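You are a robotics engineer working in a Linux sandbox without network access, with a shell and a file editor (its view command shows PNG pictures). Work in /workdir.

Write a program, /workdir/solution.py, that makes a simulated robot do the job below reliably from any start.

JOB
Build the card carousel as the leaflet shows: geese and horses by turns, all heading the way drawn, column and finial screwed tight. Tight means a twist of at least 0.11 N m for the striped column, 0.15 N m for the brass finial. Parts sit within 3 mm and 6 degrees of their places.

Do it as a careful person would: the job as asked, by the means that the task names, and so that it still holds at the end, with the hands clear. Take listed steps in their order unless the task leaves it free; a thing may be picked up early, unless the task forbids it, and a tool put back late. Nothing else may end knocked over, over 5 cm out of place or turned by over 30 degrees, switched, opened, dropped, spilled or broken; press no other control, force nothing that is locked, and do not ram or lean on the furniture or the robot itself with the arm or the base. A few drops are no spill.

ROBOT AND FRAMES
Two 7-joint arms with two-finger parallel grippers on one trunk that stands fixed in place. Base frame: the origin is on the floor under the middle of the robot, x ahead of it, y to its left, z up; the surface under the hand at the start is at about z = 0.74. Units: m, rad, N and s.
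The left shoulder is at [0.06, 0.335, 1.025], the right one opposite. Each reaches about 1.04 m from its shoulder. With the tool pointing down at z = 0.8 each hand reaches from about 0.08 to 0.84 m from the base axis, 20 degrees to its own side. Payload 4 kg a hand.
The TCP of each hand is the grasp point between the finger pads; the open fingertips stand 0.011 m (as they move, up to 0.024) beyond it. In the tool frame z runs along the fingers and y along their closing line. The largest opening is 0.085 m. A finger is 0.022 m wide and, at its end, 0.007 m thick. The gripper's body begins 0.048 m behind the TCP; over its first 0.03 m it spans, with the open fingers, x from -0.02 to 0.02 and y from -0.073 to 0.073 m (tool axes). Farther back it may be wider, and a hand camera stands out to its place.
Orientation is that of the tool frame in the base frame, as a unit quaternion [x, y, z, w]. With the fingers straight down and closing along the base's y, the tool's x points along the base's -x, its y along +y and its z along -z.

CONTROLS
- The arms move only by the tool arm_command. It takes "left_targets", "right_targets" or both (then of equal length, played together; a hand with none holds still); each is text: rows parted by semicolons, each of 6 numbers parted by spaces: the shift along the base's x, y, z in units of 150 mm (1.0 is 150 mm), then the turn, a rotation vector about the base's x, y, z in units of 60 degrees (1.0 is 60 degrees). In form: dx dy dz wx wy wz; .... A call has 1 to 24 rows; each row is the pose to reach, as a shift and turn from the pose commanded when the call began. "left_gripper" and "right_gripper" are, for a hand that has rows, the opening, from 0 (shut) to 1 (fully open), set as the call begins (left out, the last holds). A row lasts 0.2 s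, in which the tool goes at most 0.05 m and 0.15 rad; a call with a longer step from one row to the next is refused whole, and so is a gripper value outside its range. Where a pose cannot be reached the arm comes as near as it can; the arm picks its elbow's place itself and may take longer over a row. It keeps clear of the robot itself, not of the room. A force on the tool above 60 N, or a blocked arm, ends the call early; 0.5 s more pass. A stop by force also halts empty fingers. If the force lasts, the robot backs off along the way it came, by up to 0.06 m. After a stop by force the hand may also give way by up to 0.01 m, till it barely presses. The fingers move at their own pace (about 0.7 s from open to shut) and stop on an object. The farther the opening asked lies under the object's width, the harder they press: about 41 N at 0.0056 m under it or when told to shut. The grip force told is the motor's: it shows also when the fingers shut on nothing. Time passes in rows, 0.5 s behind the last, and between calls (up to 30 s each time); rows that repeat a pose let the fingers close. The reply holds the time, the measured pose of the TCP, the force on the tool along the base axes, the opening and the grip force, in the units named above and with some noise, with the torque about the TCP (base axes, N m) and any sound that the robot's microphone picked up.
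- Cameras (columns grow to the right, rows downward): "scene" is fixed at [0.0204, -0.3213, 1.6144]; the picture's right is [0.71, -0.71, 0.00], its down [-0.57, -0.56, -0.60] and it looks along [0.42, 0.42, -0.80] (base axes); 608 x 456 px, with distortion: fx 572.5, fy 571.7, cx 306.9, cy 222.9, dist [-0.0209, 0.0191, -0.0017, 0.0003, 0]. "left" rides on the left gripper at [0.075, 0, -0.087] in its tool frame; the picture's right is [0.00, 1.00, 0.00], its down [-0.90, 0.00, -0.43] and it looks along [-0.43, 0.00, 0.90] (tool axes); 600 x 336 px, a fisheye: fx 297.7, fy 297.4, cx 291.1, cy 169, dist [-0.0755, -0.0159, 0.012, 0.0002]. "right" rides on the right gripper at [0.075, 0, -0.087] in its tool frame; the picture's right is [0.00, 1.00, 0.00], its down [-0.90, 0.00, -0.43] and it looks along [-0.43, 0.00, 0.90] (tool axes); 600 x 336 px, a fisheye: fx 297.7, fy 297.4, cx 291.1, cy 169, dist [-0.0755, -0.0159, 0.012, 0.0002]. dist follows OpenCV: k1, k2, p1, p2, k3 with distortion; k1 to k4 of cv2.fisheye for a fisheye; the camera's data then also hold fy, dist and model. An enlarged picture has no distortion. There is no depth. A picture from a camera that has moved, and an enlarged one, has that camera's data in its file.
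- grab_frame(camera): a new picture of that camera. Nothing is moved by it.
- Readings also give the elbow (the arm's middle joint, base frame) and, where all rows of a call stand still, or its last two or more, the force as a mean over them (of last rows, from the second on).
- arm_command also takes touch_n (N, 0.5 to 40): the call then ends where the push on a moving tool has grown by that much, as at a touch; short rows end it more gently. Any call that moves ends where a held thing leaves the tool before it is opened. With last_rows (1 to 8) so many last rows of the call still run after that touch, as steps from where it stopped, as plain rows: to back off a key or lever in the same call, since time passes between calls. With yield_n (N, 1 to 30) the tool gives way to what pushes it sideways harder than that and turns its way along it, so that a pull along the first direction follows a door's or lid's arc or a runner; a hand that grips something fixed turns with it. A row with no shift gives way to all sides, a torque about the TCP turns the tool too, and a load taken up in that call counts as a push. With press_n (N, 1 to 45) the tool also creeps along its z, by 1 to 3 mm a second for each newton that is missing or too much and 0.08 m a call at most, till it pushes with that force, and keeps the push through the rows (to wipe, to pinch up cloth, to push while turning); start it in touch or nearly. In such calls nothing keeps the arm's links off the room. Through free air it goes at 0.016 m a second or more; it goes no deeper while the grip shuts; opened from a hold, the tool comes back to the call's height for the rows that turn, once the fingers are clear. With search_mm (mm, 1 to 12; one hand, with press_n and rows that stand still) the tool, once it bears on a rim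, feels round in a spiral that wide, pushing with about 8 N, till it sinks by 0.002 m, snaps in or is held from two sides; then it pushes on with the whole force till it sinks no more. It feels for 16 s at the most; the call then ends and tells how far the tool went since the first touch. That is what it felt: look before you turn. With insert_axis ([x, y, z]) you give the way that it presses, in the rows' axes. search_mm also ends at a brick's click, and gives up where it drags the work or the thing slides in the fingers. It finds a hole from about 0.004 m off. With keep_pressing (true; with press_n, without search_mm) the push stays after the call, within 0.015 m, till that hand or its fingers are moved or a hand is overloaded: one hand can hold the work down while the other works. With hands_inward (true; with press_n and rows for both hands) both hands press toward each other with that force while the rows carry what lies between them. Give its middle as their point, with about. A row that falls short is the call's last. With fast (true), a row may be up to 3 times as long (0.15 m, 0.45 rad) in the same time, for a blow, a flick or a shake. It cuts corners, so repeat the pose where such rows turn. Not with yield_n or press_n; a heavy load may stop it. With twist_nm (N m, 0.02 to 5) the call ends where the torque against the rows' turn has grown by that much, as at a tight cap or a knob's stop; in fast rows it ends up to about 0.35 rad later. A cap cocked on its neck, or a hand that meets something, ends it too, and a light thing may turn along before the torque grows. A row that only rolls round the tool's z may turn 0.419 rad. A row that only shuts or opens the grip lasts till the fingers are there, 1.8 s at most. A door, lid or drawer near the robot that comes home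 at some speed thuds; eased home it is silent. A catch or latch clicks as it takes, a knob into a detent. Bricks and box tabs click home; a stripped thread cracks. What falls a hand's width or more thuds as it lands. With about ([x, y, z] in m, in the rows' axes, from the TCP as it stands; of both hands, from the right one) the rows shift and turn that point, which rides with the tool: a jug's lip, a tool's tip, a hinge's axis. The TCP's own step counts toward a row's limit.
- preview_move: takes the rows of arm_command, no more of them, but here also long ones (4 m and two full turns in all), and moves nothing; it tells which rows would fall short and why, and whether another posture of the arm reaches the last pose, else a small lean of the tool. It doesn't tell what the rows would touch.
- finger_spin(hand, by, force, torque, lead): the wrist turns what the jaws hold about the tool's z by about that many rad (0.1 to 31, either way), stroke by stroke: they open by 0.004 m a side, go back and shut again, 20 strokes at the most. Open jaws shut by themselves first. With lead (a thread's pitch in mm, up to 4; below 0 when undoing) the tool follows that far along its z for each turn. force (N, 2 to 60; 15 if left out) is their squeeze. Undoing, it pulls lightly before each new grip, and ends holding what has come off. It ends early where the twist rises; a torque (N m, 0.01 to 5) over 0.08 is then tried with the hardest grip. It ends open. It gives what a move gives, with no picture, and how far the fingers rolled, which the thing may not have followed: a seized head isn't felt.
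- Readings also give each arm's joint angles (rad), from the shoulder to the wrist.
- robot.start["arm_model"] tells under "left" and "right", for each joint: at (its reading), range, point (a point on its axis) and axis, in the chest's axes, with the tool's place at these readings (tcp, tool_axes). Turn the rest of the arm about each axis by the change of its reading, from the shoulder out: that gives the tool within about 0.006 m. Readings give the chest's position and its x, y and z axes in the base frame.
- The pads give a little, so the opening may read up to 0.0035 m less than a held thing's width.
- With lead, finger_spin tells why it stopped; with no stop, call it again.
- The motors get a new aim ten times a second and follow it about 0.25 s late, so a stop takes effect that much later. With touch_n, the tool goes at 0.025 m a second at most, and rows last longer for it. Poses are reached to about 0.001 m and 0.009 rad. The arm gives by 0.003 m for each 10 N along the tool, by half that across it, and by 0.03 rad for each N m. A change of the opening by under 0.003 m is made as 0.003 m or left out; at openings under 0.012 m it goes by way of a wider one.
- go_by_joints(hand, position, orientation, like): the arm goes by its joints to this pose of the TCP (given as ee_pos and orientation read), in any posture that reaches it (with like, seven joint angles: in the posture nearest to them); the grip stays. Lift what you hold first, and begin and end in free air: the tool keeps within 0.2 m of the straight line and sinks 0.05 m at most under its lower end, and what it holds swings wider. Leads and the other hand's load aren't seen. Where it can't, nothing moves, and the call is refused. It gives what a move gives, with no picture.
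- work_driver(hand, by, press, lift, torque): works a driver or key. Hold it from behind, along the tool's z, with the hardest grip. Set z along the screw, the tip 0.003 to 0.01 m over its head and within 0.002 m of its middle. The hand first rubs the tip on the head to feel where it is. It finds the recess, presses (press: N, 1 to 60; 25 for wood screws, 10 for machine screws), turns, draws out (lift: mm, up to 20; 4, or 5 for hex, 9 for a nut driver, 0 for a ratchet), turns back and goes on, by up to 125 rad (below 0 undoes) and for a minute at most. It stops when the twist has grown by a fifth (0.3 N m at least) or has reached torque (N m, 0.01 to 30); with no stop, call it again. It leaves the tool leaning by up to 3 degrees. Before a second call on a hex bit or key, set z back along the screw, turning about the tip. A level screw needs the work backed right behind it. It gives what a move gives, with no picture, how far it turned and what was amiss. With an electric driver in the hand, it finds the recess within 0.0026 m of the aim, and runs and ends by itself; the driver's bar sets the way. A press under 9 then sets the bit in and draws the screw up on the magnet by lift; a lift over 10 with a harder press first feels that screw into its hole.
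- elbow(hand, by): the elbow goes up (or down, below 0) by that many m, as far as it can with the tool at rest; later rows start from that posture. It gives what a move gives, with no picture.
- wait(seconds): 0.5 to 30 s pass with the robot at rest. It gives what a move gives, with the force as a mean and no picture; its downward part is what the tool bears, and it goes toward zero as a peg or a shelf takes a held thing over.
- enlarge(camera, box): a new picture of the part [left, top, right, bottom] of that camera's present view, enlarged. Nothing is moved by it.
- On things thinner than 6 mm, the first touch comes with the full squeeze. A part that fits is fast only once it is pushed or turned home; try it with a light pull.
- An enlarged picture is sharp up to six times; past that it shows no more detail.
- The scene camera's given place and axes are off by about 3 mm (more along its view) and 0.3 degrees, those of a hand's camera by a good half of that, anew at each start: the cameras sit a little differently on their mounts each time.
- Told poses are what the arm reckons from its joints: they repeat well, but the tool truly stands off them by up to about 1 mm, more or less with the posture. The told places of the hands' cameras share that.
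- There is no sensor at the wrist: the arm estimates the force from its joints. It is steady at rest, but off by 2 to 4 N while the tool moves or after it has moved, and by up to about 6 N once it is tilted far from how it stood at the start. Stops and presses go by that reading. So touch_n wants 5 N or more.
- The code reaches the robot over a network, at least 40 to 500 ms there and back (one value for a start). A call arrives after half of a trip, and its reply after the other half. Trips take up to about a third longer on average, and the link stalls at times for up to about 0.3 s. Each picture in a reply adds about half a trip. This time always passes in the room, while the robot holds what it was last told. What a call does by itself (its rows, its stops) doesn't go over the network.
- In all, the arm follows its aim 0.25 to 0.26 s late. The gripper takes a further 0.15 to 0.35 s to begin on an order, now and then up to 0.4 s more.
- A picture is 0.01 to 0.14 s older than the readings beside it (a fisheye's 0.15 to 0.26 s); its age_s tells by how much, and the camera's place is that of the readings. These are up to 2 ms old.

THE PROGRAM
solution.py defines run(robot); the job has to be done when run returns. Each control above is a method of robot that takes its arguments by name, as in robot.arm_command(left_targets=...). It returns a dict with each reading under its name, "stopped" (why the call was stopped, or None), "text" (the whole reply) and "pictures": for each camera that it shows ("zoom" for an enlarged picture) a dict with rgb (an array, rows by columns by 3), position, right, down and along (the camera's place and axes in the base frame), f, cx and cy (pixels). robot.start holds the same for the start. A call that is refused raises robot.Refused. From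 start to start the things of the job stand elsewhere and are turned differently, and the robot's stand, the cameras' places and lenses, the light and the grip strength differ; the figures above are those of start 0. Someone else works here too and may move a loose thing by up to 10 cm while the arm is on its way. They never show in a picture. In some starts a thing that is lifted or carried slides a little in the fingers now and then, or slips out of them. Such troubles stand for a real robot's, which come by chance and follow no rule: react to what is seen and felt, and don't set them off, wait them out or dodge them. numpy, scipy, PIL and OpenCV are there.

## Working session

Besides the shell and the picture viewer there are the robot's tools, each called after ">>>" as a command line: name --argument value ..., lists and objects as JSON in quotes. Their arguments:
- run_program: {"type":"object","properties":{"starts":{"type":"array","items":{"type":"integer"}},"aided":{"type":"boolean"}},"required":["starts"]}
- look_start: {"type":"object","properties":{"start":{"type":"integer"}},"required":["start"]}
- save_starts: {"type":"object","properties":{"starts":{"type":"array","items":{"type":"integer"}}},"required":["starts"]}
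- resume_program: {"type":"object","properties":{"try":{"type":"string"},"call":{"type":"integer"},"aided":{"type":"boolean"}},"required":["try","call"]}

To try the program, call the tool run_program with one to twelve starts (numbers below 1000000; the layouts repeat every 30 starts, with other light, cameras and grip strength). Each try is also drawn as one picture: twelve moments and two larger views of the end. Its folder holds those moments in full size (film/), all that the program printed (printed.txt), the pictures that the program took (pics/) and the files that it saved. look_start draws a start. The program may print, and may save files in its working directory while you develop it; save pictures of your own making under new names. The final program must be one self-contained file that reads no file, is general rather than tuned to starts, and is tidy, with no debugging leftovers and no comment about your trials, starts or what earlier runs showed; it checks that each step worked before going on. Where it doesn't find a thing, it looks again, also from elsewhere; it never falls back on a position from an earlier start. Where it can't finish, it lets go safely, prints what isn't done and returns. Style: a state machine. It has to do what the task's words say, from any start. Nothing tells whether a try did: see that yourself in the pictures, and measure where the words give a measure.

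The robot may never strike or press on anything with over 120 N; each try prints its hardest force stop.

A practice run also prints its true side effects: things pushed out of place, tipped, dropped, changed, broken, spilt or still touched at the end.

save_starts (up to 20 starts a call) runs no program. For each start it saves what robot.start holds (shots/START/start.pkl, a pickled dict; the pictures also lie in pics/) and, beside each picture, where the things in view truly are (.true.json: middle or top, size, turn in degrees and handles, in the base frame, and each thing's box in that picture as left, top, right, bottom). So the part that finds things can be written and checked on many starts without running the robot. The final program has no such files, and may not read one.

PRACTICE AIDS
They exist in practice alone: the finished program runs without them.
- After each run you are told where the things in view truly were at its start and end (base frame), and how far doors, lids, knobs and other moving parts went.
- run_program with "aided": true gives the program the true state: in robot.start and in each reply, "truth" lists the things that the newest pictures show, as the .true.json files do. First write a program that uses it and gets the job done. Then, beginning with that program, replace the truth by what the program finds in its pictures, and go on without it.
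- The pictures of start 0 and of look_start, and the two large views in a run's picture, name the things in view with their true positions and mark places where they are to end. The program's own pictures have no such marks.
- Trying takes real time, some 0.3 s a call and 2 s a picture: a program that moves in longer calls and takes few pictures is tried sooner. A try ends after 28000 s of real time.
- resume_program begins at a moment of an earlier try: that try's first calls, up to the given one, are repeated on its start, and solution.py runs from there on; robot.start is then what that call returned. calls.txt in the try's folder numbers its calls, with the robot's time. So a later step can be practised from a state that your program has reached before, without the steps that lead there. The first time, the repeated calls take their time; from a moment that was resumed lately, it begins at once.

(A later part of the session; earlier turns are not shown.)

```bash
cd /workdir && cat src/00_head.py src/30_hand.py
```

```text
"""Builds the card carousel of the leaflet, with two arms and their hand cameras.

The program is a state machine that takes each part of the leaflet through the states PICK, MOUNT,
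SCREW and CHECK. Parts are spotted by their colours in wide pictures and measured by their outlines
in enlarged ones. A state that does not work out raises Trouble, which leads to RECOVER.

Lengths are in metres and angles in radians, in the robot's base frame.
"""
from collections import Counter, deque
from dataclasses import dataclass, field, replace
from enum import Enum, auto
from functools import lru_cache, partial
from heapq import heapify, heappop, heappush
from typing import Callable

import cv2
import numpy as np
from scipy.ndimage import gaussian_filter1d
from scipy.optimize import least_squares
from scipy.spatial.transform import Rotation

MM = 0.001
DEG = np.pi / 180
EX, EY, EZ = np.eye(3)

# The workplace.
TABLE_Z, MAT_Z = 0.740, 0.749
MAT_HALF = np.array([165, 390]) * MM
LEAFLET_HALF_WIDTH, LEAFLET_LENGTH, LEAFLET_LEAN = 210 * MM, 305 * MM, 30 * DEG
HOLDER_TOP = MAT_Z + 11 * MM

# The kit.
BASE_RADIUS, BASE_HEIGHT, BASE_BEVEL = 76 * MM, 20 * MM, 2 * MM
SHAFT_RADIUS, SHAFT_BEVEL, SPINDLE_LENGTH, BORE_RADIUS = 4 * MM, 1 * MM, 43 * MM, 4.5 * MM
WASHER_RADIUS, WASHER_HEIGHT = 16 * MM, 4 * MM
DECK_RADIUS, DECK_HEIGHT, DECK_HUB_RADIUS, DECK_HUB_HEIGHT = 70 * MM, 10 * MM, 15 * MM, 16 * MM
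SLOT_CIRCLE, SLOT_LENGTH, SLOT_WIDTH = 52 * MM, 14.6 * MM, 3.3 * MM
COLUMN_RADIUS, COLUMN_HEIGHT, ROD_LENGTH = 15 * MM, 78 * MM, 53 * MM
CANOPY_RADIUS, CANOPY_RIM, CANOPY_HEIGHT = 77.8 * MM, 8 * MM, 48 * MM
CANOPY_HUB_RADIUS, CANOPY_HUB_HEIGHT, CANOPY_SKIRT = 12 * MM, 14 * MM, 5.5 * MM
FINIAL_RADIUS, FINIAL_WAIST, FINIAL_HEIGHT = 12 * MM, 14 * MM, 27 * MM
FINIAL_TOP_RADIUS, FINIAL_BORE = 7 * MM, 2.75 * MM
FIGURE_HEIGHT, FIGURE_THICKNESS, TAB_LENGTH = 91.5 * MM, 3 * MM, 9.6 * MM
FLAG_RADIUS, FLAG_LENGTH = 2.5 * MM, 57 * MM

# Heights in the finished carousel.
BASE_TOP = MAT_Z + BASE_HEIGHT
SPINDLE_TOP = BASE_TOP + SPINDLE_LENGTH
DECK_TOP = BASE_TOP + WASHER_HEIGHT + DECK_HEIGHT
COLUMN_TOP = DECK_TOP + DECK_HUB_HEIGHT + 0.5 * MM + COLUMN_HEIGHT
ROD_TOP = COLUMN_TOP + ROD_LENGTH
CANOPY_TOP = ROD_TOP - 10.5 * MM
FINIAL_TOP = CANOPY_TOP + FINIAL_HEIGHT
FLAG_DEPTH = 13 * MM
THREAD_LENGTH, THREAD_TURNS = 3.5 * MM, 1080 * DEG
UPRIGHT = 2 * DEG  # the greatest lean of a figure that is left as it is

# The robot.
SHOULDER = {"left": np.array([0.06, 0.335, 1.025]), "right": np.array([0.06, -0.335, 1.025])}
UPPER_ARM, FOREARM, WRIST_TO_TCP = 0.4207, 0.3144, 0.3095
FULL_OPENING, FINGER_WIDTH = 85 * MM, 22 * MM


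class Trouble(Exception):
    """A step did not work out."""


# ---------------------------------------------------------------- geometry

def unit(v):
    return np.asarray(v, float) / np.linalg.norm(v, axis=-1, keepdims=True)


def dot(a, b):
    return (a * b).sum(-1)


def heading(angle):
    """The level unit vector at this angle from the base's x."""
    return np.array([np.cos(angle), np.sin(angle), 0.0])


def bearing(v):
    return np.arctan2(v[1], v[0])


def wrap(angle, period=2 * np.pi):
    return (angle + period / 2) % period - period / 2


def angle_about(axis, a, b):
    """The angle from a to b, both square to the axis."""
    return np.arctan2(dot(np.cross(a, b), axis), dot(a, b))


def at_height(point, z):
    return np.array([point[0], point[1], z])


def level_distance(a, b):
    return np.hypot(a[0] - b[0], a[1] - b[1])


def turn(vector):
    """The rotation matrix of a rotation vector."""
    return cv2.Rodrigues(np.asarray(vector, float))[0]


def turn_vector(matrix):
    return Rotation.from_matrix(matrix).as_rotvec()


def turn_onto(a, b):
    """The least rotation that takes direction a to direction b."""
    axis = np.cross(unit(a), unit(b))
    sine = np.linalg.norm(axis)
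    return turn(axis / max(sine, 1e-12) * np.arctan2(sine, unit(a) @ unit(b)))


def turns(vectors):
    return Rotation.from_rotvec(vectors).as_matrix()


def turn_between(a, b):
    return np.arccos(np.clip(((a.R * b.R).sum((-1, -2)) - 1) / 2, -1, 1))


def tool_axes(yaw, tilt=0.0):
    """Fingers down, camera towards the robot; leant by tilt to the camera's side, then yawed."""
    return turn(yaw * EZ) @ turn(-tilt * EY) @ np.diag([-1.0, 1.0, -1.0])


def millimetres(*values):
    return np.array(values, float) * MM


def degrees(start, stop, step):
    return np.arange(start, stop, step) * DEG


class Pose:
    """A rigid frame: its origin p and the matrix R whose columns are its axes."""

    def __init__(self, p=(0, 0, 0), R=np.eye(3)):
        self.p, self.R = np.array(p, float), np.array(R, float)

    @staticmethod
    def stack(poses):
        """Many poses as one, so that they can be multiplied from the right at once."""
        return Pose([pose.p for pose in poses], [pose.R for pose in poses])

    def __getitem__(self, index):
        return Pose(self.p[index], self.R[index])

    def __matmul__(self, other):
        return Pose(self.p + self.R @ other.p, self.R @ other.R)

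    def point(self, local):
        return self.p + np.asarray(local, float) @ self.R.T

    def inverse(self):
        back = np.linalg.inv(self.R)
        return Pose(-back @ self.p, back)

    def shifted(self, by):
        return Pose(self.p + by, self.R)

    def turned(self, vector, pivot):
        rotation = turn(vector)
        return Pose(pivot + rotation @ (self.p - pivot), rotation @ self.R)

    def nudged(self, six):
        """Shifted and turned a little in its own axes."""
        return self @ Pose(six[:3], turn(six[3:]))

    def spun(self, angle):
        """Turned about the upright through its origin."""
        return self.turned(angle * EZ, self.p)

    def erect(self):
        """Turned the least way that makes z point up."""
        return Pose(self.p, turn_onto(self.R[:, 2], EZ) @ self.R)

    @property
    def lean(self):
        return np.arccos(np.clip(self.R[2, 2], -1, 1))

    @property
    def yaw(self):
        return bearing(self.R[:, 1]) - np.pi / 2


CAMERA = Pose([0.075, 0.0, -0.0877], turn(-25.47 * DEG * EY) @ turn(90 * DEG * EZ))  # in the tool's axes


# ---------------------------------------------------------------- the hands

def finger_surfaces(opening):
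    """Points on each of the two fingers, in the tool's axes."""
    heights = np.arange(0, 50, 7) * MM
    thickness = np.interp(heights, millimetres(0, 15, 22, 45), millimetres(7, 8, 15, 28))
    half_width = np.interp(heights, millimetres(25, 60), millimetres(11, 20))
    finger = np.array([(x * half, opening / 2 + y, fingertip_reach(opening) - height)
                       for height, thick, half in zip(heights, thickness, half_width)
                       for x in np.linspace(-1, 1, 5) for y in (0, thick)])
    return finger, finger * [1, -1, 1]


def hand_solids(opening):
    """A gripper behind its fingers, its camera and its wrist, in the tool's axes."""
    links = [Prism(z, z, half=(15 * MM, shut + (73 * MM - shut) * opening / FULL_OPENING))
             for z, shut in millimetres((-37, 40), (-48, 50), (-62, 62), (-78, 62))]
    boxes = [Prism(low, high, half=half, x=x) for low, high, x, *half in millimetres(
        (-78, -37, 0, 20, 38), (-120, -80, -43, 13, 18), (-126, -80, 68, 32, 16), (-180, -140, 58, 25, 46))]
    return links + boxes + [Prism(-240 * MM, -78 * MM, 39 * MM), Prism(-360 * MM, -240 * MM, 60 * MM)]


@lru_cache(maxsize=64)
def hand_surface(opening):
    behind = [solid.surface(np.clip(-solid.high / 8, 8 * MM, 25 * MM)) for solid in hand_solids(opening)]
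    return np.concatenate([*finger_surfaces(opening), *behind])


def lean_and_spin(pose):
    """A tool's axes as its yaw with the fingers down, and the level rotation vector that then leans it."""
    leaning = turn_onto(-EZ, pose.R[:, 2])
    return turn_vector(leaning), bearing(leaning.T @ pose.R[:, 1]) - np.pi / 2


def way_out(tool):
    """The steepest direction in which open fingers leave a thing without brushing it, scaled to a rise of 1."""
    closing = tool.R[:, 1]
    return (EZ - closing[2] * closing) / (1 - closing[2] ** 2)


def thinned(way, step, angle):
    """Of stacked poses close together, those after the first that lie about a step or an angle apart."""
    strides = np.maximum(np.linalg.norm(np.diff(way.p, axis=0), axis=1) / step, turn_between(way[1:], way[:-1]) / angle)
    covered = np.cumsum(strides)
    marks = np.linspace(0, covered[-1], int(covered[-1]) + 2)[1:-1]
    return [way[k + 1] for k in np.searchsorted(covered, marks)] + [way[-1]]


class Link:
    """The robot and its newest readings."""

    def __init__(self, robot):
        self.robot = robot
        self.readings = robot.start

    def call(self, control, **arguments):
        try:
            reply = getattr(self.robot, control)(**arguments)
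        except self.robot.Refused as refusal:
            raise Trouble(f"{control} was refused: {refusal}") from None
        if "t" in reply:
            self.readings = reply
        return reply


class Hand:
    """One arm, its gripper and its camera."""

    def __init__(self, link, side):
        self.link, self.side = link, side
        self.sense = 1 if side == "left" else -1
        self.lens = link.robot.start["pictures"][side]
        self.mount_error = np.zeros(6)
        self.astray = False  # whether it has fallen short of its commanded pose
        self.rest = Pose([0.38, 0.56 * self.sense, 1.05], tool_axes(170 * DEG * self.sense))

    def reading(self, name):
        return np.array(self.link.readings[f"{self.side}_{name}"])

    @property
    def pose(self):
        return Pose(self.reading("ee_pos"), Rotation.from_quat(self.reading("orientation")).as_matrix())

    @property
    def width(self):
        return float(self.reading("width"))

    def posture(self, pose):
        """With the elbow up: the arm's stretch, and the wrist's swivel, bend and roll at this pose."""
        z = pose.R[..., 2]
        span = pose.p - WRIST_TO_TCP * z - SHOULDER[self.side]
        stretch, side = np.linalg.norm(span, axis=-1), unit(np.cross(EZ, span))
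        cosine = np.clip((UPPER_ARM ** 2 + stretch ** 2 - FOREARM ** 2) / (2 * UPPER_ARM * stretch), -1, 1)[..., None]
        forearm = unit(span - UPPER_ARM * (cosine * unit(span) + np.sqrt(1 - cosine ** 2) * np.cross(unit(span), side)))
        hinge = unit(np.cross(forearm, z))
        return (stretch, angle_about(forearm, side, hinge), np.arccos(dot(forearm, z)),
                angle_about(z, hinge, -pose.R[..., 1]))

    def strain(self, pose):
        """How awkward a pose is for the arm; up to 1 it is likely to be reached."""
        stretch, swivel, bend, roll = self.posture(pose)
        return np.max(np.abs([(stretch - 0.5) / 0.22, swivel / 2.0, (bend - 1.1) / 0.85, roll / 3.3]), axis=0)

    def effort(self, pose, limit=1.0):
        """The cost of a pose in a plan; it grows with the strain, and as the wrist nears the trunk."""
        strain, wrist = self.strain(pose), pose.p - WRIST_TO_TCP * pose.R[..., 2]
        off_trunk = np.hypot(np.maximum(wrist[..., 0], 0), np.maximum(self.sense * wrist[..., 1] + 0.05, 0))
        return np.where(strain > limit, np.inf, strain ** 4 + 15 * np.maximum(0.3 - off_trunk, 0))

    def way(self, start, goal, bow=np.zeros(3), straighten=0.0):
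        """Stacked poses from the start to the goal, turning the way round that the wrist allows.

        Midway they lie off the straight line by the bow, and lose that share of their lean.
        """
        share = np.linspace(0, 1, 400)[:, None]
        bulge = np.sin(np.pi * share)
        (lean, spin), (last_lean, last_spin) = lean_and_spin(start), lean_and_spin(goal)
        leans = turns((lean + share * (last_lean - lean)) * (1 - straighten * bulge))
        for swing in sorted(wrap(last_spin - spin) + 2 * np.pi * np.array([-1, 0, 1]), key=abs)[:2]:
            way = Pose(start.p + share * (goal.p - start.p) + bulge * bow,
                       leans @ turns((spin + share * swing) * EZ) @ tool_axes(0))
            rolls = np.unwrap(np.append(self.sense * self.reading("joint angles")[6], self.posture(way)[3]))
            if abs(swing) < 5 * DEG or abs(rolls[-1]) < np.pi + (0.3 if abs(swing) < 20 * DEG else 0):
                break
        return way

    def rows(self, poses):
        """The shifts and turns that lead from the present pose through these, also beyond half a turn."""
        here, turned, rows = self.pose, np.zeros(3), []
        for pose in poses:
            short = turn_vector(pose.R @ here.R.T)
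            turned = min(short, short - 2 * np.pi * unit(short + 1e-12), key=lambda v: np.linalg.norm(v - turned))
            rows.append(np.append(pose.p - here.p, turned))
        return rows

    def targets(self, rows):
        units = np.repeat([0.15, 60 * DEG], 3)
        return {f"{self.side}_targets": ";".join(" ".join(f"{v:.6f}" for v in row / units) for row in rows)}

    def can_follow(self, way, *onward):
        """Asks the robot whether the arm gets to this way, along it, and from there to the onward poses."""
        poses = [way[0]] + thinned(way, 0.06, 0.25)
        kept = np.unique(np.linspace(0, len(poses) - 1, 24 - len(onward)).round().astype(int))
        reply = self.link.call("preview_move", **self.targets(self.rows([poses[k] for k in kept] + list(onward))))
        return "fall short" not in reply["text"]

    def send(self, rows, **options):
        """Rows of shifts and turns from the pose last commanded; returns why they were stopped, if they were."""
        reply = self.link.call("arm_command", **self.targets(rows), **options)
        self.astray = self.astray or "out of reach" in reply["text"]
        return reply["stopped"]

    def follow(self, way, step=0.04):
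        poses = thinned(way, step, 0.12) + [way[-1]]
        for k in range(0, len(poses), 24):
            stopped = self.send(self.rows(poses[k:k + 24]))
            if stopped or self.astray:
                raise Trouble(f"the {self.side} arm did not get through: {stopped or 'out of reach'}")

    def move(self, goal):
        self.follow(self.way(self.pose, goal))

    def settle(self):
        """Brings the commanded pose back to where the arm is, after it fell short."""
        if self.astray:
            self.astray = False
            self.link.call("go_by_joints", hand=self.side, position=self.reading("ee_pos").tolist(),
                           orientation=self.reading("orientation").tolist(), like=self.reading("joint angles").tolist())

    def shift(self, by, step=0.02, **options):
        """A straight move from the pose last commanded; returns why it was stopped, if it was."""
        count = int(np.linalg.norm(by) / step) + 1
        for rows in np.array_split(np.tile(np.append(by / count, np.zeros(3)), (count, 1)), -(-count // 24)):
            stopped = self.send(np.cumsum(rows, axis=0), **options)
            if stopped:
                return stopped
        return None

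    def roll(self, angle, step, **options):
        """Turns the tool about the upright; returns why it was stopped, if it was."""
        angles = np.linspace(0, angle, int(abs(angle) / step) + 2)
        return self.send([np.append(np.zeros(5), a) for a in (*angles, angle)], **options)

    def grip(self, opening):
        self.send([np.zeros(6)], **{f"{self.side}_gripper": float(np.clip(opening / FULL_OPENING, 0, 1))})

    def holds(self, grip):
        return max(grip.width - 4 * MM, 1.5 * MM) < self.width < grip.width + 3 * MM

    def glance(self):
        """A whole picture."""
        return View(self.link.call("grab_frame", camera=self.side)["pictures"][self.side], self.mount_error)

    def look(self, point, radius):
        """An enlarged picture of what lies within the radius about the point, without the fingers."""
        local = (self.pose @ CAMERA).inverse().point(point)
        middle = self.lens["f"] * through_fisheye(local, self.lens["dist"]) + [self.lens["cx"], self.lens["cy"]]
        size = np.array(self.lens["rgb"].shape[1::-1])
        widest = (0.9 * self.lens["f"] - abs(middle[0] - self.lens["cx"])) / np.sqrt(2)
        half = max(min(self.lens["f"] * np.arctan(radius / np.linalg.norm(local)), size.min() / 2, widest), 45)
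        middle = np.clip(middle, half, size - half)
        box = [int(round(v)) for v in (*(middle - half), *(middle + half))]
        view = View(self.link.call("enlarge", camera=self.side, box=box)["pictures"]["zoom"], self.mount_error)
        for finger in finger_surfaces(self.width):
            view.blind(view.tool.point(finger))
        return view

    def calibrate(self, views, shape, poses, height):
        """Finds how the camera truly sits on its mount, from views of a round part that stands at this height.

        poses are that part's poses as fitted in each view; returns its true pose.
        """
        edges = [Edges(v, seen_outline(shape, p, v), 3) for v, p in zip(views, poses)]
        start = Pose(at_height(np.mean([p.p for p in poses], 0), height))
        spread = np.array([2 * MM] * 3 + [0.12 * DEG] * 3 + [10 * MM, 10 * MM, 0.1 * MM, 0.03 * DEG, 0.03 * DEG, 0])

        def misfits(values):
            pose = start.nudged(values[6:] * spread[6:])
            for view in views:
                view.set_mount(values[:6] * spread[:6])
            return np.concatenate([e.misfit(v, seen_outline(shape, pose, v)) for v, e in zip(views, edges)])

        values = least_squares(lambda x: np.append(np.arctan(misfits(x) / 3), x), np.zeros(12)).x
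        if np.percentile(np.abs(misfits(values)), 85) > 2.5:
            raise Trouble(f"the {self.side} camera's views of the base do not agree")
        self.mount_error = values[:6] * spread[:6]
        return start.nudged(values[6:] * spread[6:])
```

```bash
cd /workdir && cat src/45_eyes.py
```

```text
# ---------------------------------------------------------------- looking

SURVEY_STATIONS = [(0.42, 0.17, 0), (0.42, 0.17, -25), (0.58, 0.17, -30), (0.50, 0.36, -25)]  # x, |y|, tilt
GLIMPSED, SEEN, FIGURE_SEEN, WELL_SEEN = 0.33, 0.45, 0.58, 0.7  # shares of an outline that have an edge on them


class Eyes:
    """Looks with the hands' cameras, and keeps up to date where things are thought to be."""

    def __init__(self, planner):
        self.planner, self.pilot, self.hands, self.room = planner, planner.pilot, planner.hands, planner.room
        self.surveys = 0
        self.views = []  # of the last survey, each with the hand that took it

    def overlook(self):
        """Takes whole pictures of the table with the free hands, each time from other places."""
        free = [hand for hand in self.hands if not self.room.load_of(hand)]
        middle = self.room.mat.p[1] if self.room.mat else 0.0
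        elsewhere = middle * EY + 0.04 * min(self.surveys, 1) * heading(2.4 * self.surveys)
        self.surveys, self.views = self.surveys + 1, []
        for hand in free:
            sides = (hand.sense,) if len(free) == 2 else (hand.sense, -0.5 * hand.sense)
            for x, y, tilt in [(x, side * y, tilt) for side in sides for x, y, tilt in SURVEY_STATIONS]:
                choice = self.planner.station(hand, elsewhere + [x, y, 1.12], tilt * DEG)
                if choice:
                    self.pilot.travel(hand, choice[1])
                    if hand.width < FULL_OPENING - 3 * MM:
                        hand.grip(FULL_OPENING)
                    self.views.append((hand, hand.glance()))

    def read_views(self, sought):
        if not self.views:
            raise Trouble("no hand gets a view of the table")
        casts = {hand: colour_cast([view for other, view in self.views if other is hand]) for hand in dict(self.views)}
        for hand, view in self.views:
            view.set_mount(hand.mount_error)
        self.room.read(Survey([view for _, view in self.views], [casts[hand] for hand, _ in self.views]), sought)

    def calibrate(self, hand):
        """Looks at the base from all sides, to learn how the camera sits on this hand."""
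        base, views, poses = self.room.parts[0], [], []
        top = base.pose.point(BASE_HEIGHT * EZ)
        around = bearing(top - SHOULDER[hand.side]) + hand.sense * degrees(40, 321, 56)
        for yaw, tilts in zip(around, 3 * [(0, -15), (25, 12, 0)]):
            choice = self.planner.viewpoint([hand], top, 0.05, yaws=yaw + degrees(-20, 21, 10), tilts=tilts)
            if choice:
                self.pilot.travel(hand, choice[2])
                views.append(hand.look(top, BASE_RADIUS + 12 * MM))
                pose, support = find(views[-1:], base_shape, base.pose, leeway(9, 9, 7, (0.6, 0.6, 0)))
                if support < SEEN:
                    raise Trouble("the base is not where it was seen")
                poses.append(pose)
        if len(views) < 3:
            raise Trouble(f"the {hand.side} hand cannot look at the base from enough sides")
        self.room.move_carousel(Pose(at_height(hand.calibrate(views, base_shape, poses, MAT_Z).p, 0)))

    def from_two_sides(self, part, size):
        """Enlarged pictures of all within this size about a part's middle; a mounted one's carousel is measured too."""
        hands, views = self.hands, []
        while len(views) < 2:
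            choice = self.planner.viewpoint(hands, part.middle, size, part, views and views[0])
            if not choice:
                raise Trouble(f"no hand can look at the {part.kind.name}")
            _, hand, pose = choice
            self.pilot.travel(hand, pose)
            if part.mounted and not views:
                self.locate_carousel(hand)
            hands = [hand]
            views.append(hand.look(part.middle, size + (8 if part.mounted else 20) * MM))
        return views

    @staticmethod
    def fit_best(views, kind, guesses, pose, support):
        """Tries to better a fit from one guess after another, until the part is well seen."""
        for guess, spans in guesses:
            if support < WELL_SEEN:
                found = find(views, kind.shape, guess, spans, guess @ Pose(kind.middle))
                pose, support = found if found[1] > support else (pose, support)
        return pose, support

    @staticmethod
    def fit_freely(views, kind, pose, support):
        """From the best fit of a part as it ought to stand, the same or a clearly better one in any attitude."""
        spans = leeway(4, 4, 5, (8, 8, 6 if kind.period else 0))
        while True:
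            free, free_support = find(views, kind.shape, pose, spans, pose @ Pose(kind.middle))
            if free_support < support + 0.08:
                return pose, support
            pose, support = free, free_support

    def examine(self, part):
        """Measures a loose part that has been spotted; returns whether it is there."""
        kind, views = part.kind, self.from_two_sides(part, part.kind.size)
        pose, support = part.pose, 0.0
        for guesses in (kind.guesses, kind.guesses, kind.second_guesses):
            pose, support = self.fit_best(views, kind, guesses(pose), pose, support)
        pose, support = self.fit_freely(views, kind, pose, support)
        rivals = [fit(views, other.shape, pose, leeway(1, 1, 1), pose)[1] for other in FIGURES
                  if kind in FIGURES and other is not kind]
        if support < (max(FIGURE_SEEN, *rivals) if rivals else SEEN):
            return False
        part.pose = pose
        self.room.fit_leaflet_behind(part)
        return True

    def inspect(self, part):
        """Where a mounted part truly is; None if it is not seen near its seat."""
        kind, views = part.kind, self.from_two_sides(part, part.kind.size)
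        lean = 6 if kind.foot else 0
        spans = leeway(2, 2, 0, (lean, lean if kind is FLAG else 0, 6 if kind.period else 0))
        pose, support = find(views, kind.shape, part.pose, spans, part.pose @ Pose(5 * MM * EZ))
        pose, support = self.fit_freely(views, kind, pose, support)
        return pose if support > GLIMPSED else None

    def doubtful_figures(self):
        """The mounted figures that are not plainly seen to stand upright."""
        views = self.from_two_sides(self.room.mounted(COLUMN)[0], BASE_RADIUS + 10 * MM)
        fits = {part: find(views, part.kind.shape, part.pose, leeway(1, 1, 0, (6, 0, 0)), part.pose @ Pose(5 * MM * EZ))
                for part in self.room.mounted(*FIGURES)}
        return [part for part, (pose, support) in fits.items() if support < 0.4 or pose.lean > UPRIGHT]

    def last_look(self, hand, part):
        """Measures once more where a part is, from right above it.

        Of a flat part that is seen edge on, only the place and heading of its plane are measured.
        """
        kind, view = part.kind, hand.look(part.middle, part.kind.size + 12 * MM)
        frame = Pose(part.middle).spun(bearing(hand.pose.R[:, 1]) - np.pi / 2)
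        spans = leeway(0 if kind.foot and not part.lying else 5, 5, 0, (0, 0, 4 if kind.period or part.lying else 0))
        pose, support = find([view], kind.shape, part.pose, spans, frame)
        if support < GLIMPSED:
            raise Trouble(f"the {kind.name} is not where it was seen")
        part.pose = pose

    def look_past_load(self, hand, point, radius):
        view, load = hand.look(point, radius), self.room.load_of(hand)
        if load:
            view.blind(load.pose(view.tool).point(load.part.kind.surface))
        return view

    def locate_carousel(self, hand):
        """Measures where the carousel stands and how its deck is turned."""
        widest = self.room.widest()
        disc = self.room.carousel.shifted(widest.seat * EZ)
        view = self.look_past_load(hand, disc.point(10 * MM * EZ), CANOPY_RADIUS + 15 * MM)
        spans = leeway(9, 9, 0, (0, 0, 29 if widest is DECK else 0))
        pose, support = find([view], self.room.carousel_shape(), disc, spans)
        if support < GLIMPSED:
            raise Trouble("the carousel is not where it was seen")
        self.room.move_carousel(pose.shifted(-widest.seat * EZ))

    def sight(self, mouth):
        """Looks past the load at the carousel; mouth is where the load must go in, in the carousel's frame."""
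        room, load = self.room, self.room.load
        tool = room.carousel @ mouth @ load.grip.tool
        choice = self.planner.sighting(tool.R, at_height(room.carousel.p, mouth.p[2]))
        if not choice:
            raise Trouble(f"the carousel cannot be seen past the {load.part.kind.name}")
        self.pilot.travel(load.hand, choice[1])
        self.locate_carousel(load.hand)
        if load.part.kind not in FIGURES:
            if not self.measure_mouth(self.look_past_load(load.hand, room.carousel.point(mouth.p), 20 * MM), mouth, 3):
                raise Trouble(f"the place for the {load.part.kind.name} is not seen")

    def measure_mouth(self, view, mouth, span):
        """Corrects the carousel's place by the shaft's tip, hole or slot that the load must meet, if that is seen."""
        due = self.room.carousel @ mouth
        pose, support = find([view], self.room.load.part.kind.socket, due, leeway(span, span))
        if support > 0.5:
            self.room.move_carousel(self.room.carousel.shifted(pose.p - due.p))
        return support > 0.5

    def measure_foot(self, mouth):
        """Measures the foot of a slim load and the mouth below it, from one place."""
        load = self.room.load
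        kind, view = load.part.kind, load.hand.look(load.pose().p - 8 * MM * EZ, 25 * MM)
        self.measure_mouth(view, mouth, 1.6)
        if load.taken_lying:
            self.measure_load()
        else:
            found = find([view], kind.foot, load.pose(view.tool), leeway(12, 2.5), blank=kind.beyond_foot)
            self.note_load(view, *found)

    def measure_load(self):
        """Measures how the load sits in the fingers."""
        load, kind = self.room.load, self.room.load.part.kind
        view = load.hand.look(load.pose().point(kind.middle), kind.size + 10 * MM)
        pads = view.tool @ Pose(10 * MM * EZ)
        askew = 4 if kind.foot else 0.6
        found = find([view], kind.shape, load.pose(view.tool), leeway(4, 0.8, 2, (askew, 3, askew - 0.6)), pads)
        if found[1] < WELL_SEEN:
            slid = find([view], kind.shape, load.pose(view.tool), leeway(8, 0.8, 10, (askew, 15, askew - 0.6)), pads)
            found = slid if slid[1] > found[1] + 0.08 else found
        self.note_load(view, *found)

    def note_load(self, view, pose, support):
        if support < GLIMPSED:
            raise Trouble(f"the {self.room.load.part.kind.name} is not seen in the fingers")
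        self.room.load.place_at(pose, view.tool)
```

```bash
cd /workdir && cat src/25_kinds.py; cat tools/sol.sh; cat tools/devhook.py
```

```text
# ---------------------------------------------------------------- the kinds of parts

class Prism:
    """A solid along z: a rectangle with these half sides, widened all round by the radius."""

    def __init__(self, low, high, radius=0.0, half=(0, 0), x=0.0):
        self.low, self.high, self.radius, self.half, self.x = low, high, radius, np.array(half), x

    def distance(self, points):
        """How far points lie outside it."""
        x, y, z = points.T
        x, y = np.maximum(np.abs(x - self.x) - self.half[0], 0), np.maximum(np.abs(y) - self.half[1], 0)
        beside = np.maximum(np.sqrt(x * x + y * y) - self.radius, 0)
        beyond = np.maximum(np.maximum(self.low - z, z - self.high), 0)
        return np.sqrt(beside * beside + beyond * beyond)

    def surface(self, spacing=12 * MM):
        corners = np.array([(1, 1, 0), (-1, 1, 0), (-1, -1, 0), (1, -1, 0), (1, 1, 0)]) * np.append(self.half, 0)
        rim = (ring(0, self.radius, max(8, int(6 * self.radius / spacing))) if self.radius
               else np.concatenate([corners[1:], polygon(corners, spacing)[:, 0]]))
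        levels = np.linspace(self.low, self.high, int((self.high - self.low) / (1.5 * spacing)) + 2)
        return np.concatenate([rim + [self.x, 0, z] for z in levels])


def ring(z, radius, count):
    return circle(z, radius, count)[:, 0]


def rings(count, *levels):
    """Points on circles about z, each given in millimetres as its height and radius."""
    return np.concatenate([ring(z * MM, radius * MM, count) for z, radius in levels])


def on_axis(*heights):
    return np.outer(heights, EZ) * MM


def fingertip_reach(opening):
    """How far the fingertips stand beyond the TCP; they swing out on a link as they shut."""
    return np.sqrt(57.5 ** 2 - (opening / MM / 2 - 5.5) ** 2) * MM - 33 * MM


@dataclass
class Grip:
    """A way to hold a part."""
    tool: Pose      # in the part's frame
    width: float
    opening: float  # of the fingers before they shut, and after they let go
    dislike: float = 0.0


def grips(width, lowest, inset, tilts, yaws=range(0, 360, 15), x=0.0):
    """Grips on a thing this wide with no finger lower than lowest.

    The tool's axis meets the upright through x at inset behind the fingertips. The first tilt is liked best.
    """
    choices, opening = [], width + (14 * MM if width < 10 * MM else 12 * MM)
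    for tilt in np.array(tilts) * DEG:
        z = lowest + inset * np.cos(tilt) + FINGER_WIDTH / 2 * abs(np.sin(tilt))
        back = Pose((inset - fingertip_reach(width)) * EZ)
        choices += [Grip(Pose([x, 0, z], tool_axes(yaw * DEG, tilt)) @ back, width, opening,
                         0.7 * abs(tilt - tilts[0] * DEG)) for yaw in yaws]
    return choices


def leaning_grips(width, lowest):
    """Grips on a round part that stands too close to something for an upright hand."""
    return [replace(grip, dislike=1.0) for grip in grips(width, lowest, 3 * MM, (-25, 25), range(0, 360, 30))]


LAID = Pose(R=turn(90 * DEG * EY))  # a round part on its side, with its top towards x
ROUND_ROLLS = [(1.5 * abs(roll), roll) for roll in degrees(-30, 31, 10)]
FACES = [(0.0, -90 * DEG), (0.0, 90 * DEG)]


def lying_grips(width, along, depth, rolls=ROUND_ROLLS, spare=12 * MM, dislike=0.0):
    """Grips on a part that lies on its side: upright ones, and such that can stand it up.

    The fingers reach below its axis by the depth, and come down with this much to spare between them.
    rolls are their turns about that axis, each with its dislike.
    """
    return [Grip(LAID.inverse() @ grip.tool.turned(roll * EX, np.zeros(3)), width, width + spare,
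                 dislike + 0.3 * grip.dislike + cost)
            for yaw, tilts in ((0, (-45, -55, -35, -20, 0, 15, 30)), (180, (0, -30, -15, 20)))
            for grip in grips(width, -depth, 0.7 * depth, tilts, (yaw,), along) for cost, roll in rolls]


def edge_grips(width, along, dislike=0.0):
    """Grips on the edges of a flat part that lies on either face; the deeper, the better."""
    return [grip for depth in millimetres(3, 2.2, 1.5, 0.8)
            for grip in lying_grips(width, along, depth, FACES, 8 * MM, dislike + 0.3 - 100 * depth)]


@dataclass(eq=False)
class Kind:
    """What is known of a part before it is seen."""
    name: str
    shape: Callable
    patches: list                       # its colours, as it stands
    solids: list                        # its bulk
    seat: float                         # the height of its foot in the carousel
    rests: tuple = (MAT_Z,)             # heights at which its foot may be found
    period: float = 0.0                 # the turn after which it looks alike; 0 if it is round
    grips: list = field(default_factory=list)
    lying_grips: list = field(default_factory=list)
    lying_patches: list = None          # its colours as it lies, if they differ
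    socket: Callable = None             # the shape of what it is put on or in, with the origin at the mouth
    mouth: float = 0.0                  # the height of that mouth
    foot: Callable = None               # for a slim part, the shape of the end that goes in
    beyond_foot: Callable = None
    twist: float = 0.0                  # the least twist that counts as tight, in N m
    overrun: float = 0.0                # how far it is turned on after it has met its seat

    def __post_init__(self):
        self.surface = np.concatenate([solid.surface() for solid in self.solids])
        self.thread = THREAD_LENGTH if self.twist else 0.0
        self.height = self.surface[:, 2].max()
        self.middle = self.height / 2 * EZ
        self.size = np.linalg.norm(self.surface - self.middle, axis=1).max()
        self.radius = np.linalg.norm(self.surface[:, :2], axis=1).max()

    def standing(self, step):
        """The ways in which it may stand over the origin, by steps of turn."""
        return [Pose(z * EZ).spun(yaw) for z in self.rests for yaw in np.arange(0, self.period or step, step)]

    def fallen(self, step, floors):
        """The ways in which it may lie on these floors with its middle over the origin; a disc may be propped up."""
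        faces = [roll for _, roll in FACES] if self.foot else [0.0]
        tipped = [Pose(R=turn(lean * DEG * EY)) @ Pose(-self.middle).spun(face)
                  for lean in ([90] if self.lying_grips else [2, 15, 28, 41]) for face in faces]
        return [Pose((z - pose.point(self.surface)[:, 2].min()) * EZ).spun(yaw) @ pose
                for pose in tipped for z in floors for yaw in np.arange(0, 2 * np.pi, step)]

    def guesses(self, spotted):
        """How it may be placed where it was spotted, each with its leeway about its middle; the likeliest first."""
        middle, sector, spin = spotted.point(self.middle), 60 * DEG, 32 if self.period else 0
        yaws = sector * np.array([0, 3, 1, -1, 2, -2] if self.period > sector else [0])
        standing = [(Pose(at_height(middle, z)).spun(spotted.yaw + yaw), leeway(10, 10, 0, (0, 0, spin)))
                    for z in sorted(self.rests, key=lambda z: abs(z - spotted.p[2])) for yaw in yaws]
        if spotted.lean < 45 * DEG:
            tipped = [(spotted, leeway(10, 10, 12, (20, 20, spin)))]
            upright = tipped + standing if spotted.p[2] > max(self.rests) + 3 * MM else standing + tipped
        elif self.foot:
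            return [(spotted @ Pose(R=turn(flip * EZ)), leeway(8, 12, 8, (25, 12, 35))) for flip in (0, np.pi)]
        else:
            upright = [(spotted, leeway(6, 10, 0.17 * self.height / MM, (12, 12, 0)))] + standing
        lying = self.fallen(sector, (MAT_Z,)) if self.lying_grips and not self.foot else []
        return upright + [(pose.shifted(at_height(middle, 0)), leeway(8, 10, 10, (32, 25, 0))) for pose in lying]

    def second_guesses(self, pose):
        """For a fallen slim part of which only the pole has been fitted: rolled any way, and with either end first."""
        poses = [pose, pose.turned(np.pi * pose.R[:, 0], pose.point(self.middle))]
        return [(guess, leeway(3, 3, 10, (4, 4, 180))) for guess in poses if self.foot and pose.lean > 20 * DEG]


def figure(name, body, colour, points):
    own = [Patch(colour, points, 0.7), Patch("gold yellow", on_axis(24, 32, 68, 80, 94), 0.6),
           Patch("white pink", in_plane((-12, 68), (-14, 80), (14, 86)), wanted=False)]
    in_holder = [Patch("wood", millimetres((12, 6, 10), (-12, 6, 10), (12, -6, 10), (-12, -6, 10))),
                 Patch("white pink wood", rings(8, (30, 30)), 0.8, wanted=False)]
    face_up = [Patch(colour, in_plane((-3, 5), (3, 5)), 0.4),
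               Patch("gold", in_plane((-11, 21), (11, 21), (-11, 90), (11, 90), (0, 110)), wanted=False)]
    solids = [Prism(0, TAB_LENGTH + FIGURE_HEIGHT, half=millimetres(3.5, 1.5)),
              Prism(27 * MM, 74 * MM, half=millimetres(23, 1.5))]
    return Kind(
        name, joined(lower_pole_shape, upper_pole_shape, card(body)), own + in_holder, solids, DECK_TOP - TAB_LENGTH,
        rests=(HOLDER_TOP - TAB_LENGTH,), period=2 * np.pi,
        grips=grips(FIGURE_THICKNESS, 76 * MM, 17 * MM, (30, 20, 25, 35), (0, 180)),
        lying_grips=edge_grips(7 * MM, 88 * MM) + edge_grips(22 * MM, 12 * MM, 0.3), lying_patches=own + face_up,
        socket=raised(slot_shape, -TAB_LENGTH), mouth=DECK_TOP, foot=tab_shape, beyond_foot=beyond_tab)


BASE = Kind(
    "base", base_shape,
    [Patch("mint", np.concatenate([rings(16, (20, 70)), rings(4, (20, 35))])),
     Patch("mint", rings(16, (20, 83)), wanted=False), Patch("gold yellow", on_axis(35, 45, 55), 0.6)],
    [Prism(0, BASE_HEIGHT, BASE_RADIUS), Prism(BASE_HEIGHT, BASE_HEIGHT + SPINDLE_LENGTH, SHAFT_RADIUS)], MAT_Z)

WASHER = Kind(
    "washer", washer_shape,
    [Patch("blue", rings(8, (4, 11))), Patch("blue", rings(8, (4, 22)), wanted=False)],
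    [Prism(0, WASHER_HEIGHT, WASHER_RADIUS)], BASE_TOP, rests=(MAT_Z + 8 * MM, MAT_Z),
    grips=grips(2 * WASHER_RADIUS, 0.3 * MM, 0, (0,)), socket=shaft_shape, mouth=SPINDLE_TOP)

DECK = Kind(
    "deck", deck_shape,
    [Patch("yellow", np.concatenate([rings(16, (10, 64)), rings(6, (10, 32))])),
     Patch("yellow", rings(16, (10, 78)), wanted=False)],
    [Prism(0, DECK_HEIGHT, DECK_RADIUS), Prism(DECK_HEIGHT, DECK_HEIGHT + DECK_HUB_HEIGHT, DECK_HUB_RADIUS)],
    BASE_TOP + WASHER_HEIGHT, period=60 * DEG,
    grips=grips(2 * DECK_HUB_RADIUS, DECK_HEIGHT + 2 * MM, 6 * MM, (0, -10, -20)),
    socket=shaft_shape, mouth=SPINDLE_TOP)

COLUMN = Kind(
    "column", column_shape,
    [Patch("red pink white", rings(4, (5, 8), (26, 8), (51, 8), (76, 8))),
     Patch("red", rings(5, (11, 7), (41, 7), (71, 7)), 0.3), Patch("gold", on_axis(92, 99, 106, 113, 120, 127), 0.6),
     Patch("red pink", np.concatenate([rings(4, (21, 32), (61, 32)), on_axis(-14, 99, 107)]), wanted=False)],
    [Prism(0, COLUMN_HEIGHT, COLUMN_RADIUS), Prism(COLUMN_HEIGHT, COLUMN_HEIGHT + ROD_LENGTH, SHAFT_RADIUS)],
    COLUMN_TOP - COLUMN_HEIGHT,
    grips=grips(2 * COLUMN_RADIUS, COLUMN_HEIGHT - 11 * MM, 0, (0,)) + leaning_grips(2 * COLUMN_RADIUS, 52 * MM),
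    lying_grips=(lying_grips(2 * COLUMN_RADIUS, 58 * MM, 13 * MM)
                 + lying_grips(2 * COLUMN_RADIUS, 58 * MM, 9 * MM, dislike=0.3)
                 + lying_grips(2 * SHAFT_RADIUS, COLUMN_HEIGHT + 27 * MM, 11 * MM, dislike=0.8)
                 + lying_grips(2 * SHAFT_RADIUS, COLUMN_HEIGHT + 27 * MM, 5 * MM, spare=6 * MM, dislike=1.1)
                 + lying_grips(2 * COLUMN_RADIUS, 50 * MM, 5 * MM, spare=6 * MM, dislike=1.0)
                 + lying_grips(2 * COLUMN_RADIUS, 25 * MM, 5 * MM, spare=6 * MM, dislike=1.2)),
    socket=shaft_shape, mouth=SPINDLE_TOP, twist=0.11, overrun=15 * DEG)

GOOSE = figure("goose", GOOSE_BODY, "white", in_plane((-15, 46), (-8, 41), (5, 43), (8, 50), (11.5, 62), (12, 70)))
HORSE = figure("horse", HORSE_BODY, "pink", in_plane((-10, 50), (-2, 46), (7, 49), (11, 60), (17, 63), (-15, 36)))

CANOPY = Kind(
    "canopy", canopy_shape,
    [Patch("red pink white", np.concatenate([rings(16, (9, 72)), rings(7, (23, 40))])),
     Patch("red", rings(19, (14, 60)), 0.4), Patch("red", rings(19, (6, 86)), wanted=False),
     Patch("yellow", rings(4, (48, 8)), 0.6)],
    [Prism(0, 12 * MM, CANOPY_RADIUS), Prism(12 * MM, 22 * MM, 62 * MM), Prism(22 * MM, 32 * MM, 40 * MM),
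     Prism(32 * MM, CANOPY_HEIGHT, CANOPY_HUB_RADIUS)],
    CANOPY_TOP - CANOPY_HEIGHT,
    grips=grips(2 * CANOPY_HUB_RADIUS, CANOPY_HEIGHT - CANOPY_HUB_HEIGHT + 1 * MM, 6 * MM, (0, -10, -20)),
    socket=raised(shaft_shape, CANOPY_SKIRT), mouth=ROD_TOP - CANOPY_SKIRT)

FINIAL = Kind(
    "finial", finial_shape,
    [Patch("gold yellow", np.concatenate([rings(6, (7, 7)), rings(3, (21, 4))])), Patch("gold", rings(6, (9, 6)), 0.5),
     Patch("yellow wood", rings(10, (7, 21)), wanted=False)],
    [Prism(0, FINIAL_WAIST, FINIAL_RADIUS), Prism(FINIAL_WAIST, FINIAL_HEIGHT, FINIAL_TOP_RADIUS)],
    CANOPY_TOP,
    grips=grips(2 * FINIAL_RADIUS, 2 * MM, 0, (0,)) + leaning_grips(2 * FINIAL_RADIUS, 1 * MM),
    lying_grips=lying_grips(2 * FINIAL_RADIUS, 13 * MM, 9 * MM),
    socket=shaft_shape, mouth=ROD_TOP, twist=0.15, overrun=100 * DEG)

FLAG_PATCHES = [Patch("blue", in_plane((6, 29.5), (6, 34.5), (12, 32)), 0.5),
                Patch("wood", on_axis(18, 26, 34, 42, 50), 0.6)]
FLAG = Kind(
    "flag", flag_shape,
    FLAG_PATCHES + [Patch("wood", rings(6, (11, 8))), Patch("wood blue", rings(8, (11, 26)), 0.8, wanted=False)],
    [Prism(0, FLAG_LENGTH, FLAG_RADIUS), Prism(24 * MM, 40 * MM, half=millimetres(12, 1), x=14 * MM)],
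    FINIAL_TOP - FLAG_DEPTH, period=2 * np.pi,
    grips=grips(2 * FLAG_RADIUS, 36 * MM, 12 * MM, (20, 10, 30), (0, 180)),
    lying_grips=edge_grips(2 * FLAG_RADIUS, 45 * MM) + edge_grips(2 * FLAG_RADIUS, 9 * MM, 0.3),
    lying_patches=FLAG_PATCHES + [Patch("wood", on_axis(4, 11), 0.5),
                                  Patch("blue", in_plane((-7, 30), (14, 19), (14, 42)), wanted=False)],
    socket=socket_shape, mouth=FINIAL_TOP, foot=flag_foot_shape, beyond_foot=beyond_flag_foot)

FIGURES = (GOOSE, HORSE)
STEPS = [WASHER, DECK, COLUMN] + 3 * [GOOSE] + 3 * [HORSE] + [CANOPY, FINIAL, FLAG]
#!/bin/bash
# sol.sh ["RUN/state.pkl ..."] [stop expr] [statement on job j]  -> dev stub (the state is chosen by the start's number)
cd /workdir; bash tools/build.sh
cat > solution.py <<F
import sys,os; sys.path.insert(0,'/workdir/tools')
import devhook
from lib import *
def run(robot):
    devhook.G['stop']=lambda j: ${2:-sum(j.troubles.values())>0}
    start=os.getcwd().split('_start')[-1]
    states=['/workdir/runs/'+s for s in "$1".split() if '_start%s/'%start in s]
    j=devhook.make(robot,states[0] if states else None)
    ${3:-pass}
    j.run()
F
# development wrapper: logs, overlays, resume.
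import sys,os,pickle,time,glob,io
sys.path.insert(0,'/workdir/tools')
import lib
from lib import *
np.set_printoptions(precision=1,suppress=True,linewidth=200)
KINDS={k.name:k for k in [BASE]+STEPS}
G=dict(n=0,calls=0,job=None,truth={},t0=time.time(),pics=True,stop=None,previews=0,after=None)
def log(*a):
    with open('log.txt','a') as f: print('[%d %.0fs]'%(G['calls'],time.time()-G['t0']),*a,file=f)
class P(pickle.Pickler):
    def persistent_id(s,o):
        if isinstance(o,Kind): return ('kind',o.name)
        if G['job'] is not None and o is G['job'].link.robot: return ('robot',0)
class U(pickle.Unpickler):
    def persistent_load(s,i): return KINDS[i[1]] if i[0]=='kind' else s.robot
def load(path,robot=None):
    u=U(open(path,'rb')); u.robot=robot; return u.load()
def dump(o,path): P(open(path,'wb')).dump(o)
def draw(v,shape,pose):
    im=np.nan_to_num(getattr(v,'raw',v.rgb)).astype(float); im[np.isnan(v.rgb[...,0])]*=[.6,.6,1.5]
    im=(255*(im.clip(0,255)/255)**.75).astype(np.uint8)[...,::-1].copy()
    for u in v.project(seen_outline(shape,pose,v)[:,0]): cv2.circle(im,tuple(int(x) for x in np.round(u*8).clip(-1e5,1e5)),9,(255,0,255),-1,cv2.LINE_AA,3)
    return im
def freeze(view):
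    v=View.__new__(View); v.__dict__.update(view.__dict__); v.nan=np.packbits(np.isnan(v.rgb[...,0])); v.rgb=None; v.raw=cv2.imencode('.png',v.raw)[1]; return v
def truth_of(kind,near):
    T=[t for t in G.get('last',[]) if t['name'].split()[-1]==kind.name]
    return min(T,key=lambda t:np.linalg.norm(np.array(t['centre'])-near)) if T else None
def tstr(kind,pose):
    m=pose.point(kind.middle); t=truth_of(kind,m)
    return '' if not t else 'TRUE d%s tilt %s yaw %s (est lean %.1f yaw %.0f)'%(((np.array(t['centre'])-m)*1000).round(),t['tilt'],t['yaw'],pose.lean/DEG,pose.yaw/DEG)
def cur():
    j=G['job']; return j.part.kind if j.part else (j.room.to_do()+[FLAG])[0]
def install():
    call0,view0,find0=Link.call,View.__init__,lib.find
    def vinit(s,*a): view0(s,*a); s.raw=s.rgb.astype(np.uint8)
    def find(views,shape,guess,spans,frame=None,blank=None):
        p,s=find0(views,shape,guess,spans,frame,blank); G['n']+=1; who=sys._getframe(1).f_code.co_name.replace('<dictcomp>','review'); f=guess
        kind=cur(); name='f%03d_%s_%s'%(G['n'],kind.name,who)
        log('  ',name,'sup %.2f'%s,'p',p.p*1000,'loc',(p.p-f.p)@f.R*1000,'rot',turn_vector(f.R.T@p.R)/DEG,tstr(kind,p) if shape is kind.shape or shape is kind.foot else '')
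        if G['pics']:
            cv2.imwrite(name+'.jpg',np.hstack([draw(v,shape,p) for v in views]),[1,88])
            if who!='fit_freely': pickle.dump(([freeze(v) for v in views],f,p,spans,frame,G.get('last')),open(name+'.pkl','wb'))
        return p,s
    def call(s,control,**a):
        if control!='preview_move': G['calls']+=1
        else: G['previews']+=1
        r=call0(s,control,**a); j=G['job']
        if control=='preview_move':
            if 'fall short' in r['text']: log('      preview',sys._getframe(2).f_code.co_name,[l[:150] for l in r['text'].split('\n') if 'fall short' in l])
            return r
        if r.get('pictures'): G['last']=r.get('truth') or []
        for t in r.get('truth') or []: G['truth'].setdefault(t['name'],[]).append((G['calls'],t))
        side='left' if 'left_targets' in a else 'right' if 'right_targets' in a else a.get('hand')
        opts={k:v for k,v in a.items() if 'targets' not in k and k not in('position','orientation','like')}
        extra=[l for l in r['text'].split('\n') if l and not l.startswith(('t:','left_','right_','chest','left joints','right joints','stopped'))] if side else []
        if side and (opts or r['stopped'] or extra):
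            log('     ',side[0],opts,'p',np.array(r[side+'_ee_pos'])*1000,'F',np.array(r[side+'_ft_force']),'Tz %.2f'%r[side+'_ft_torque'][2],'w %.1f g %.0f'%(r[side+'_width']*1000,r[side+'_grasp_force']),(r['stopped'] or '')[:90],[e[:140] for e in extra] or '',[(t['name'][-6:],t['yaw']) for t in r.get('truth') or [] if t['name'][-4:] in('nial','base','lumn')] if j.state is State.SCREW else '')
        if control=='grab_frame' and j.room.load and j.room.load.hand.side==a['camera']:
            ld=j.room.load; v=View(r['pictures'][a['camera']],ld.hand.mount_error)
            log('      glance foot',(ld.pose(v.tool).p*1000).round(2).tolist())
        if G['after']: G['after'](j,control,a,r)
        return r
    lib.find,Link.call,View.__init__=find,call,vinit
    for st in State:
        if st is State.DONE: continue
        def wrapped(s,f=getattr(Job,st.name.lower()),st=st):
            if s.state is not st: return f(s)
            log('==',st.name,cur().name,s.step,'t=%.0f'%s.link.readings['t'],'previews',G['previews'])
            if st in (State.FIND,State.FINISH) and s.step and G['truth']:
                T=[t for L in G['truth'].values() for c,t in L if c>G['calls']-8]; T={(t['name'],round(bearing(np.array(t['centre'])-s.room.carousel.p)*3/np.pi+.01)*(t['name'][9:12]!='dec')):t for t in T}
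                log('   truth',[(t['name'][9:12],round(t['centre'][2]*1000),t['tilt']) for t in T.values() if t['name'][9:12] in('goo','hor','dec') and level_distance(t['centre'],s.room.carousel.p)<.07])
            if G['stop'] and G['stop'](s): return State.DONE
            views=s.eyes.views; s.eyes.views=[] if s.calibrated else views; rd=s.link.readings; s.link.readings=None
            G['dump']=(G['calls'],G['previews'])
            dump(s,'state_%04d.pkl'%(G['calls']+G['previews'])); s.eyes.views=views; s.link.readings=rd
            try: return f(s)
            except Trouble as t: log('!! TROUBLE',t); raise
        setattr(Job,st.name.lower(),wrapped)
    rv=Eyes.read_views
    def read_views(s,*a):
        j=G['job']
        if G['pics']: pickle.dump([(h.side,v.raw,{k:x for k,x in v.__dict__.items() if k not in('rgb','raw')}) for h,v in s.views],open('views%d.pkl'%s.surveys,'wb'))
        if sum(j.troubles.values()):
            T={(t['name'],tuple(t['centre'])):t for L in G['truth'].values() for c,t in L if c>G['calls']-26}; pickle.dump(list(T.values()),open('truth%d.pkl'%s.surveys,'wb'))
            log('   TRUTH',[(t['centre'],t['yaw'],t['tilt']) for t in T.values() if t['name'].endswith(cur().name)])
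        rv(s,*a); log('   mat',s.room.mat.p*1000,round(s.room.mat.yaw/DEG),'leaflet',s.room.leaflet.p*1000,round(s.room.leaflet.yaw/DEG),'; '.join('%s %s'%(p.kind.name,(p.middle*1000).round() if p.pose else None) for p in s.room.parts if not p.mounted or p.kind is BASE))
    Eyes.read_views=read_views
    tr=Planner.transfer
    def transfer(s,part,places):
        r=tr(s,part,places)
        if r: t=part.pose@r[2].tool; log('   plan %.2f w%.0f o%.0f'%(r[0],r[2].width*1000,r[2].opening*1000),r[1].side,'z',t.R[:,2].round(2).tolist(),'x',t.R[:,0].round(2).tolist())
        return r
    Planner.transfer=transfer
install()
def make(robot,state=None):
    G.update(n=0,calls=0,previews=0,truth={},t0=time.time())
    if state:
        job=load(state,robot); job.link.readings=robot.start; G['calls']=int(state[-8:-4])
    else: job=Job(robot)
    G['job']=job
    if 't' not in robot.start or 'left_ee_pos' not in robot.start: job.link.call('wait',seconds=0.5)
    return job
def run(robot,state=None): make(robot,state).run()
def inject(plans):
    "opens the fingers once, at a random moment of carrying, in the given steps"
    start=int(os.getcwd().split('_start')[-1]); rnd=np.random.default_rng(start); todo={k:rnd.integers(0,4) for k in plans.get(start,[])}; send0=Hand.send
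    def send(s,rows,**o):
        j=G['job']; load=j.room.load_of(s)
        if load and not o and len(rows)>2 and j.state in(State.MOUNT,State.RELAY) and j.step in todo and sys._getframe(1).f_code.co_name=='follow':
            todo[j.step]-=1
            if todo[j.step]<0:
                del todo[j.step]; k=int(rnd.integers(1,len(rows))); send0(s,rows[:k]); log('DROP',load.part.kind.name,load.pose().p*1000)
                more=[np.append(r[:3]-rows[k-1][:3],np.zeros(3)) for r in rows[k:k+3]]
                send0(s,more,**{s.side+'_gripper':load.grip.opening/FULL_OPENING}); s.shift(.02*way_out(s.pose)); s.grip(0)
                return 'the held thing left the tool (injected)'
        return send0(s,rows,**o)
    Hand.send=send
```

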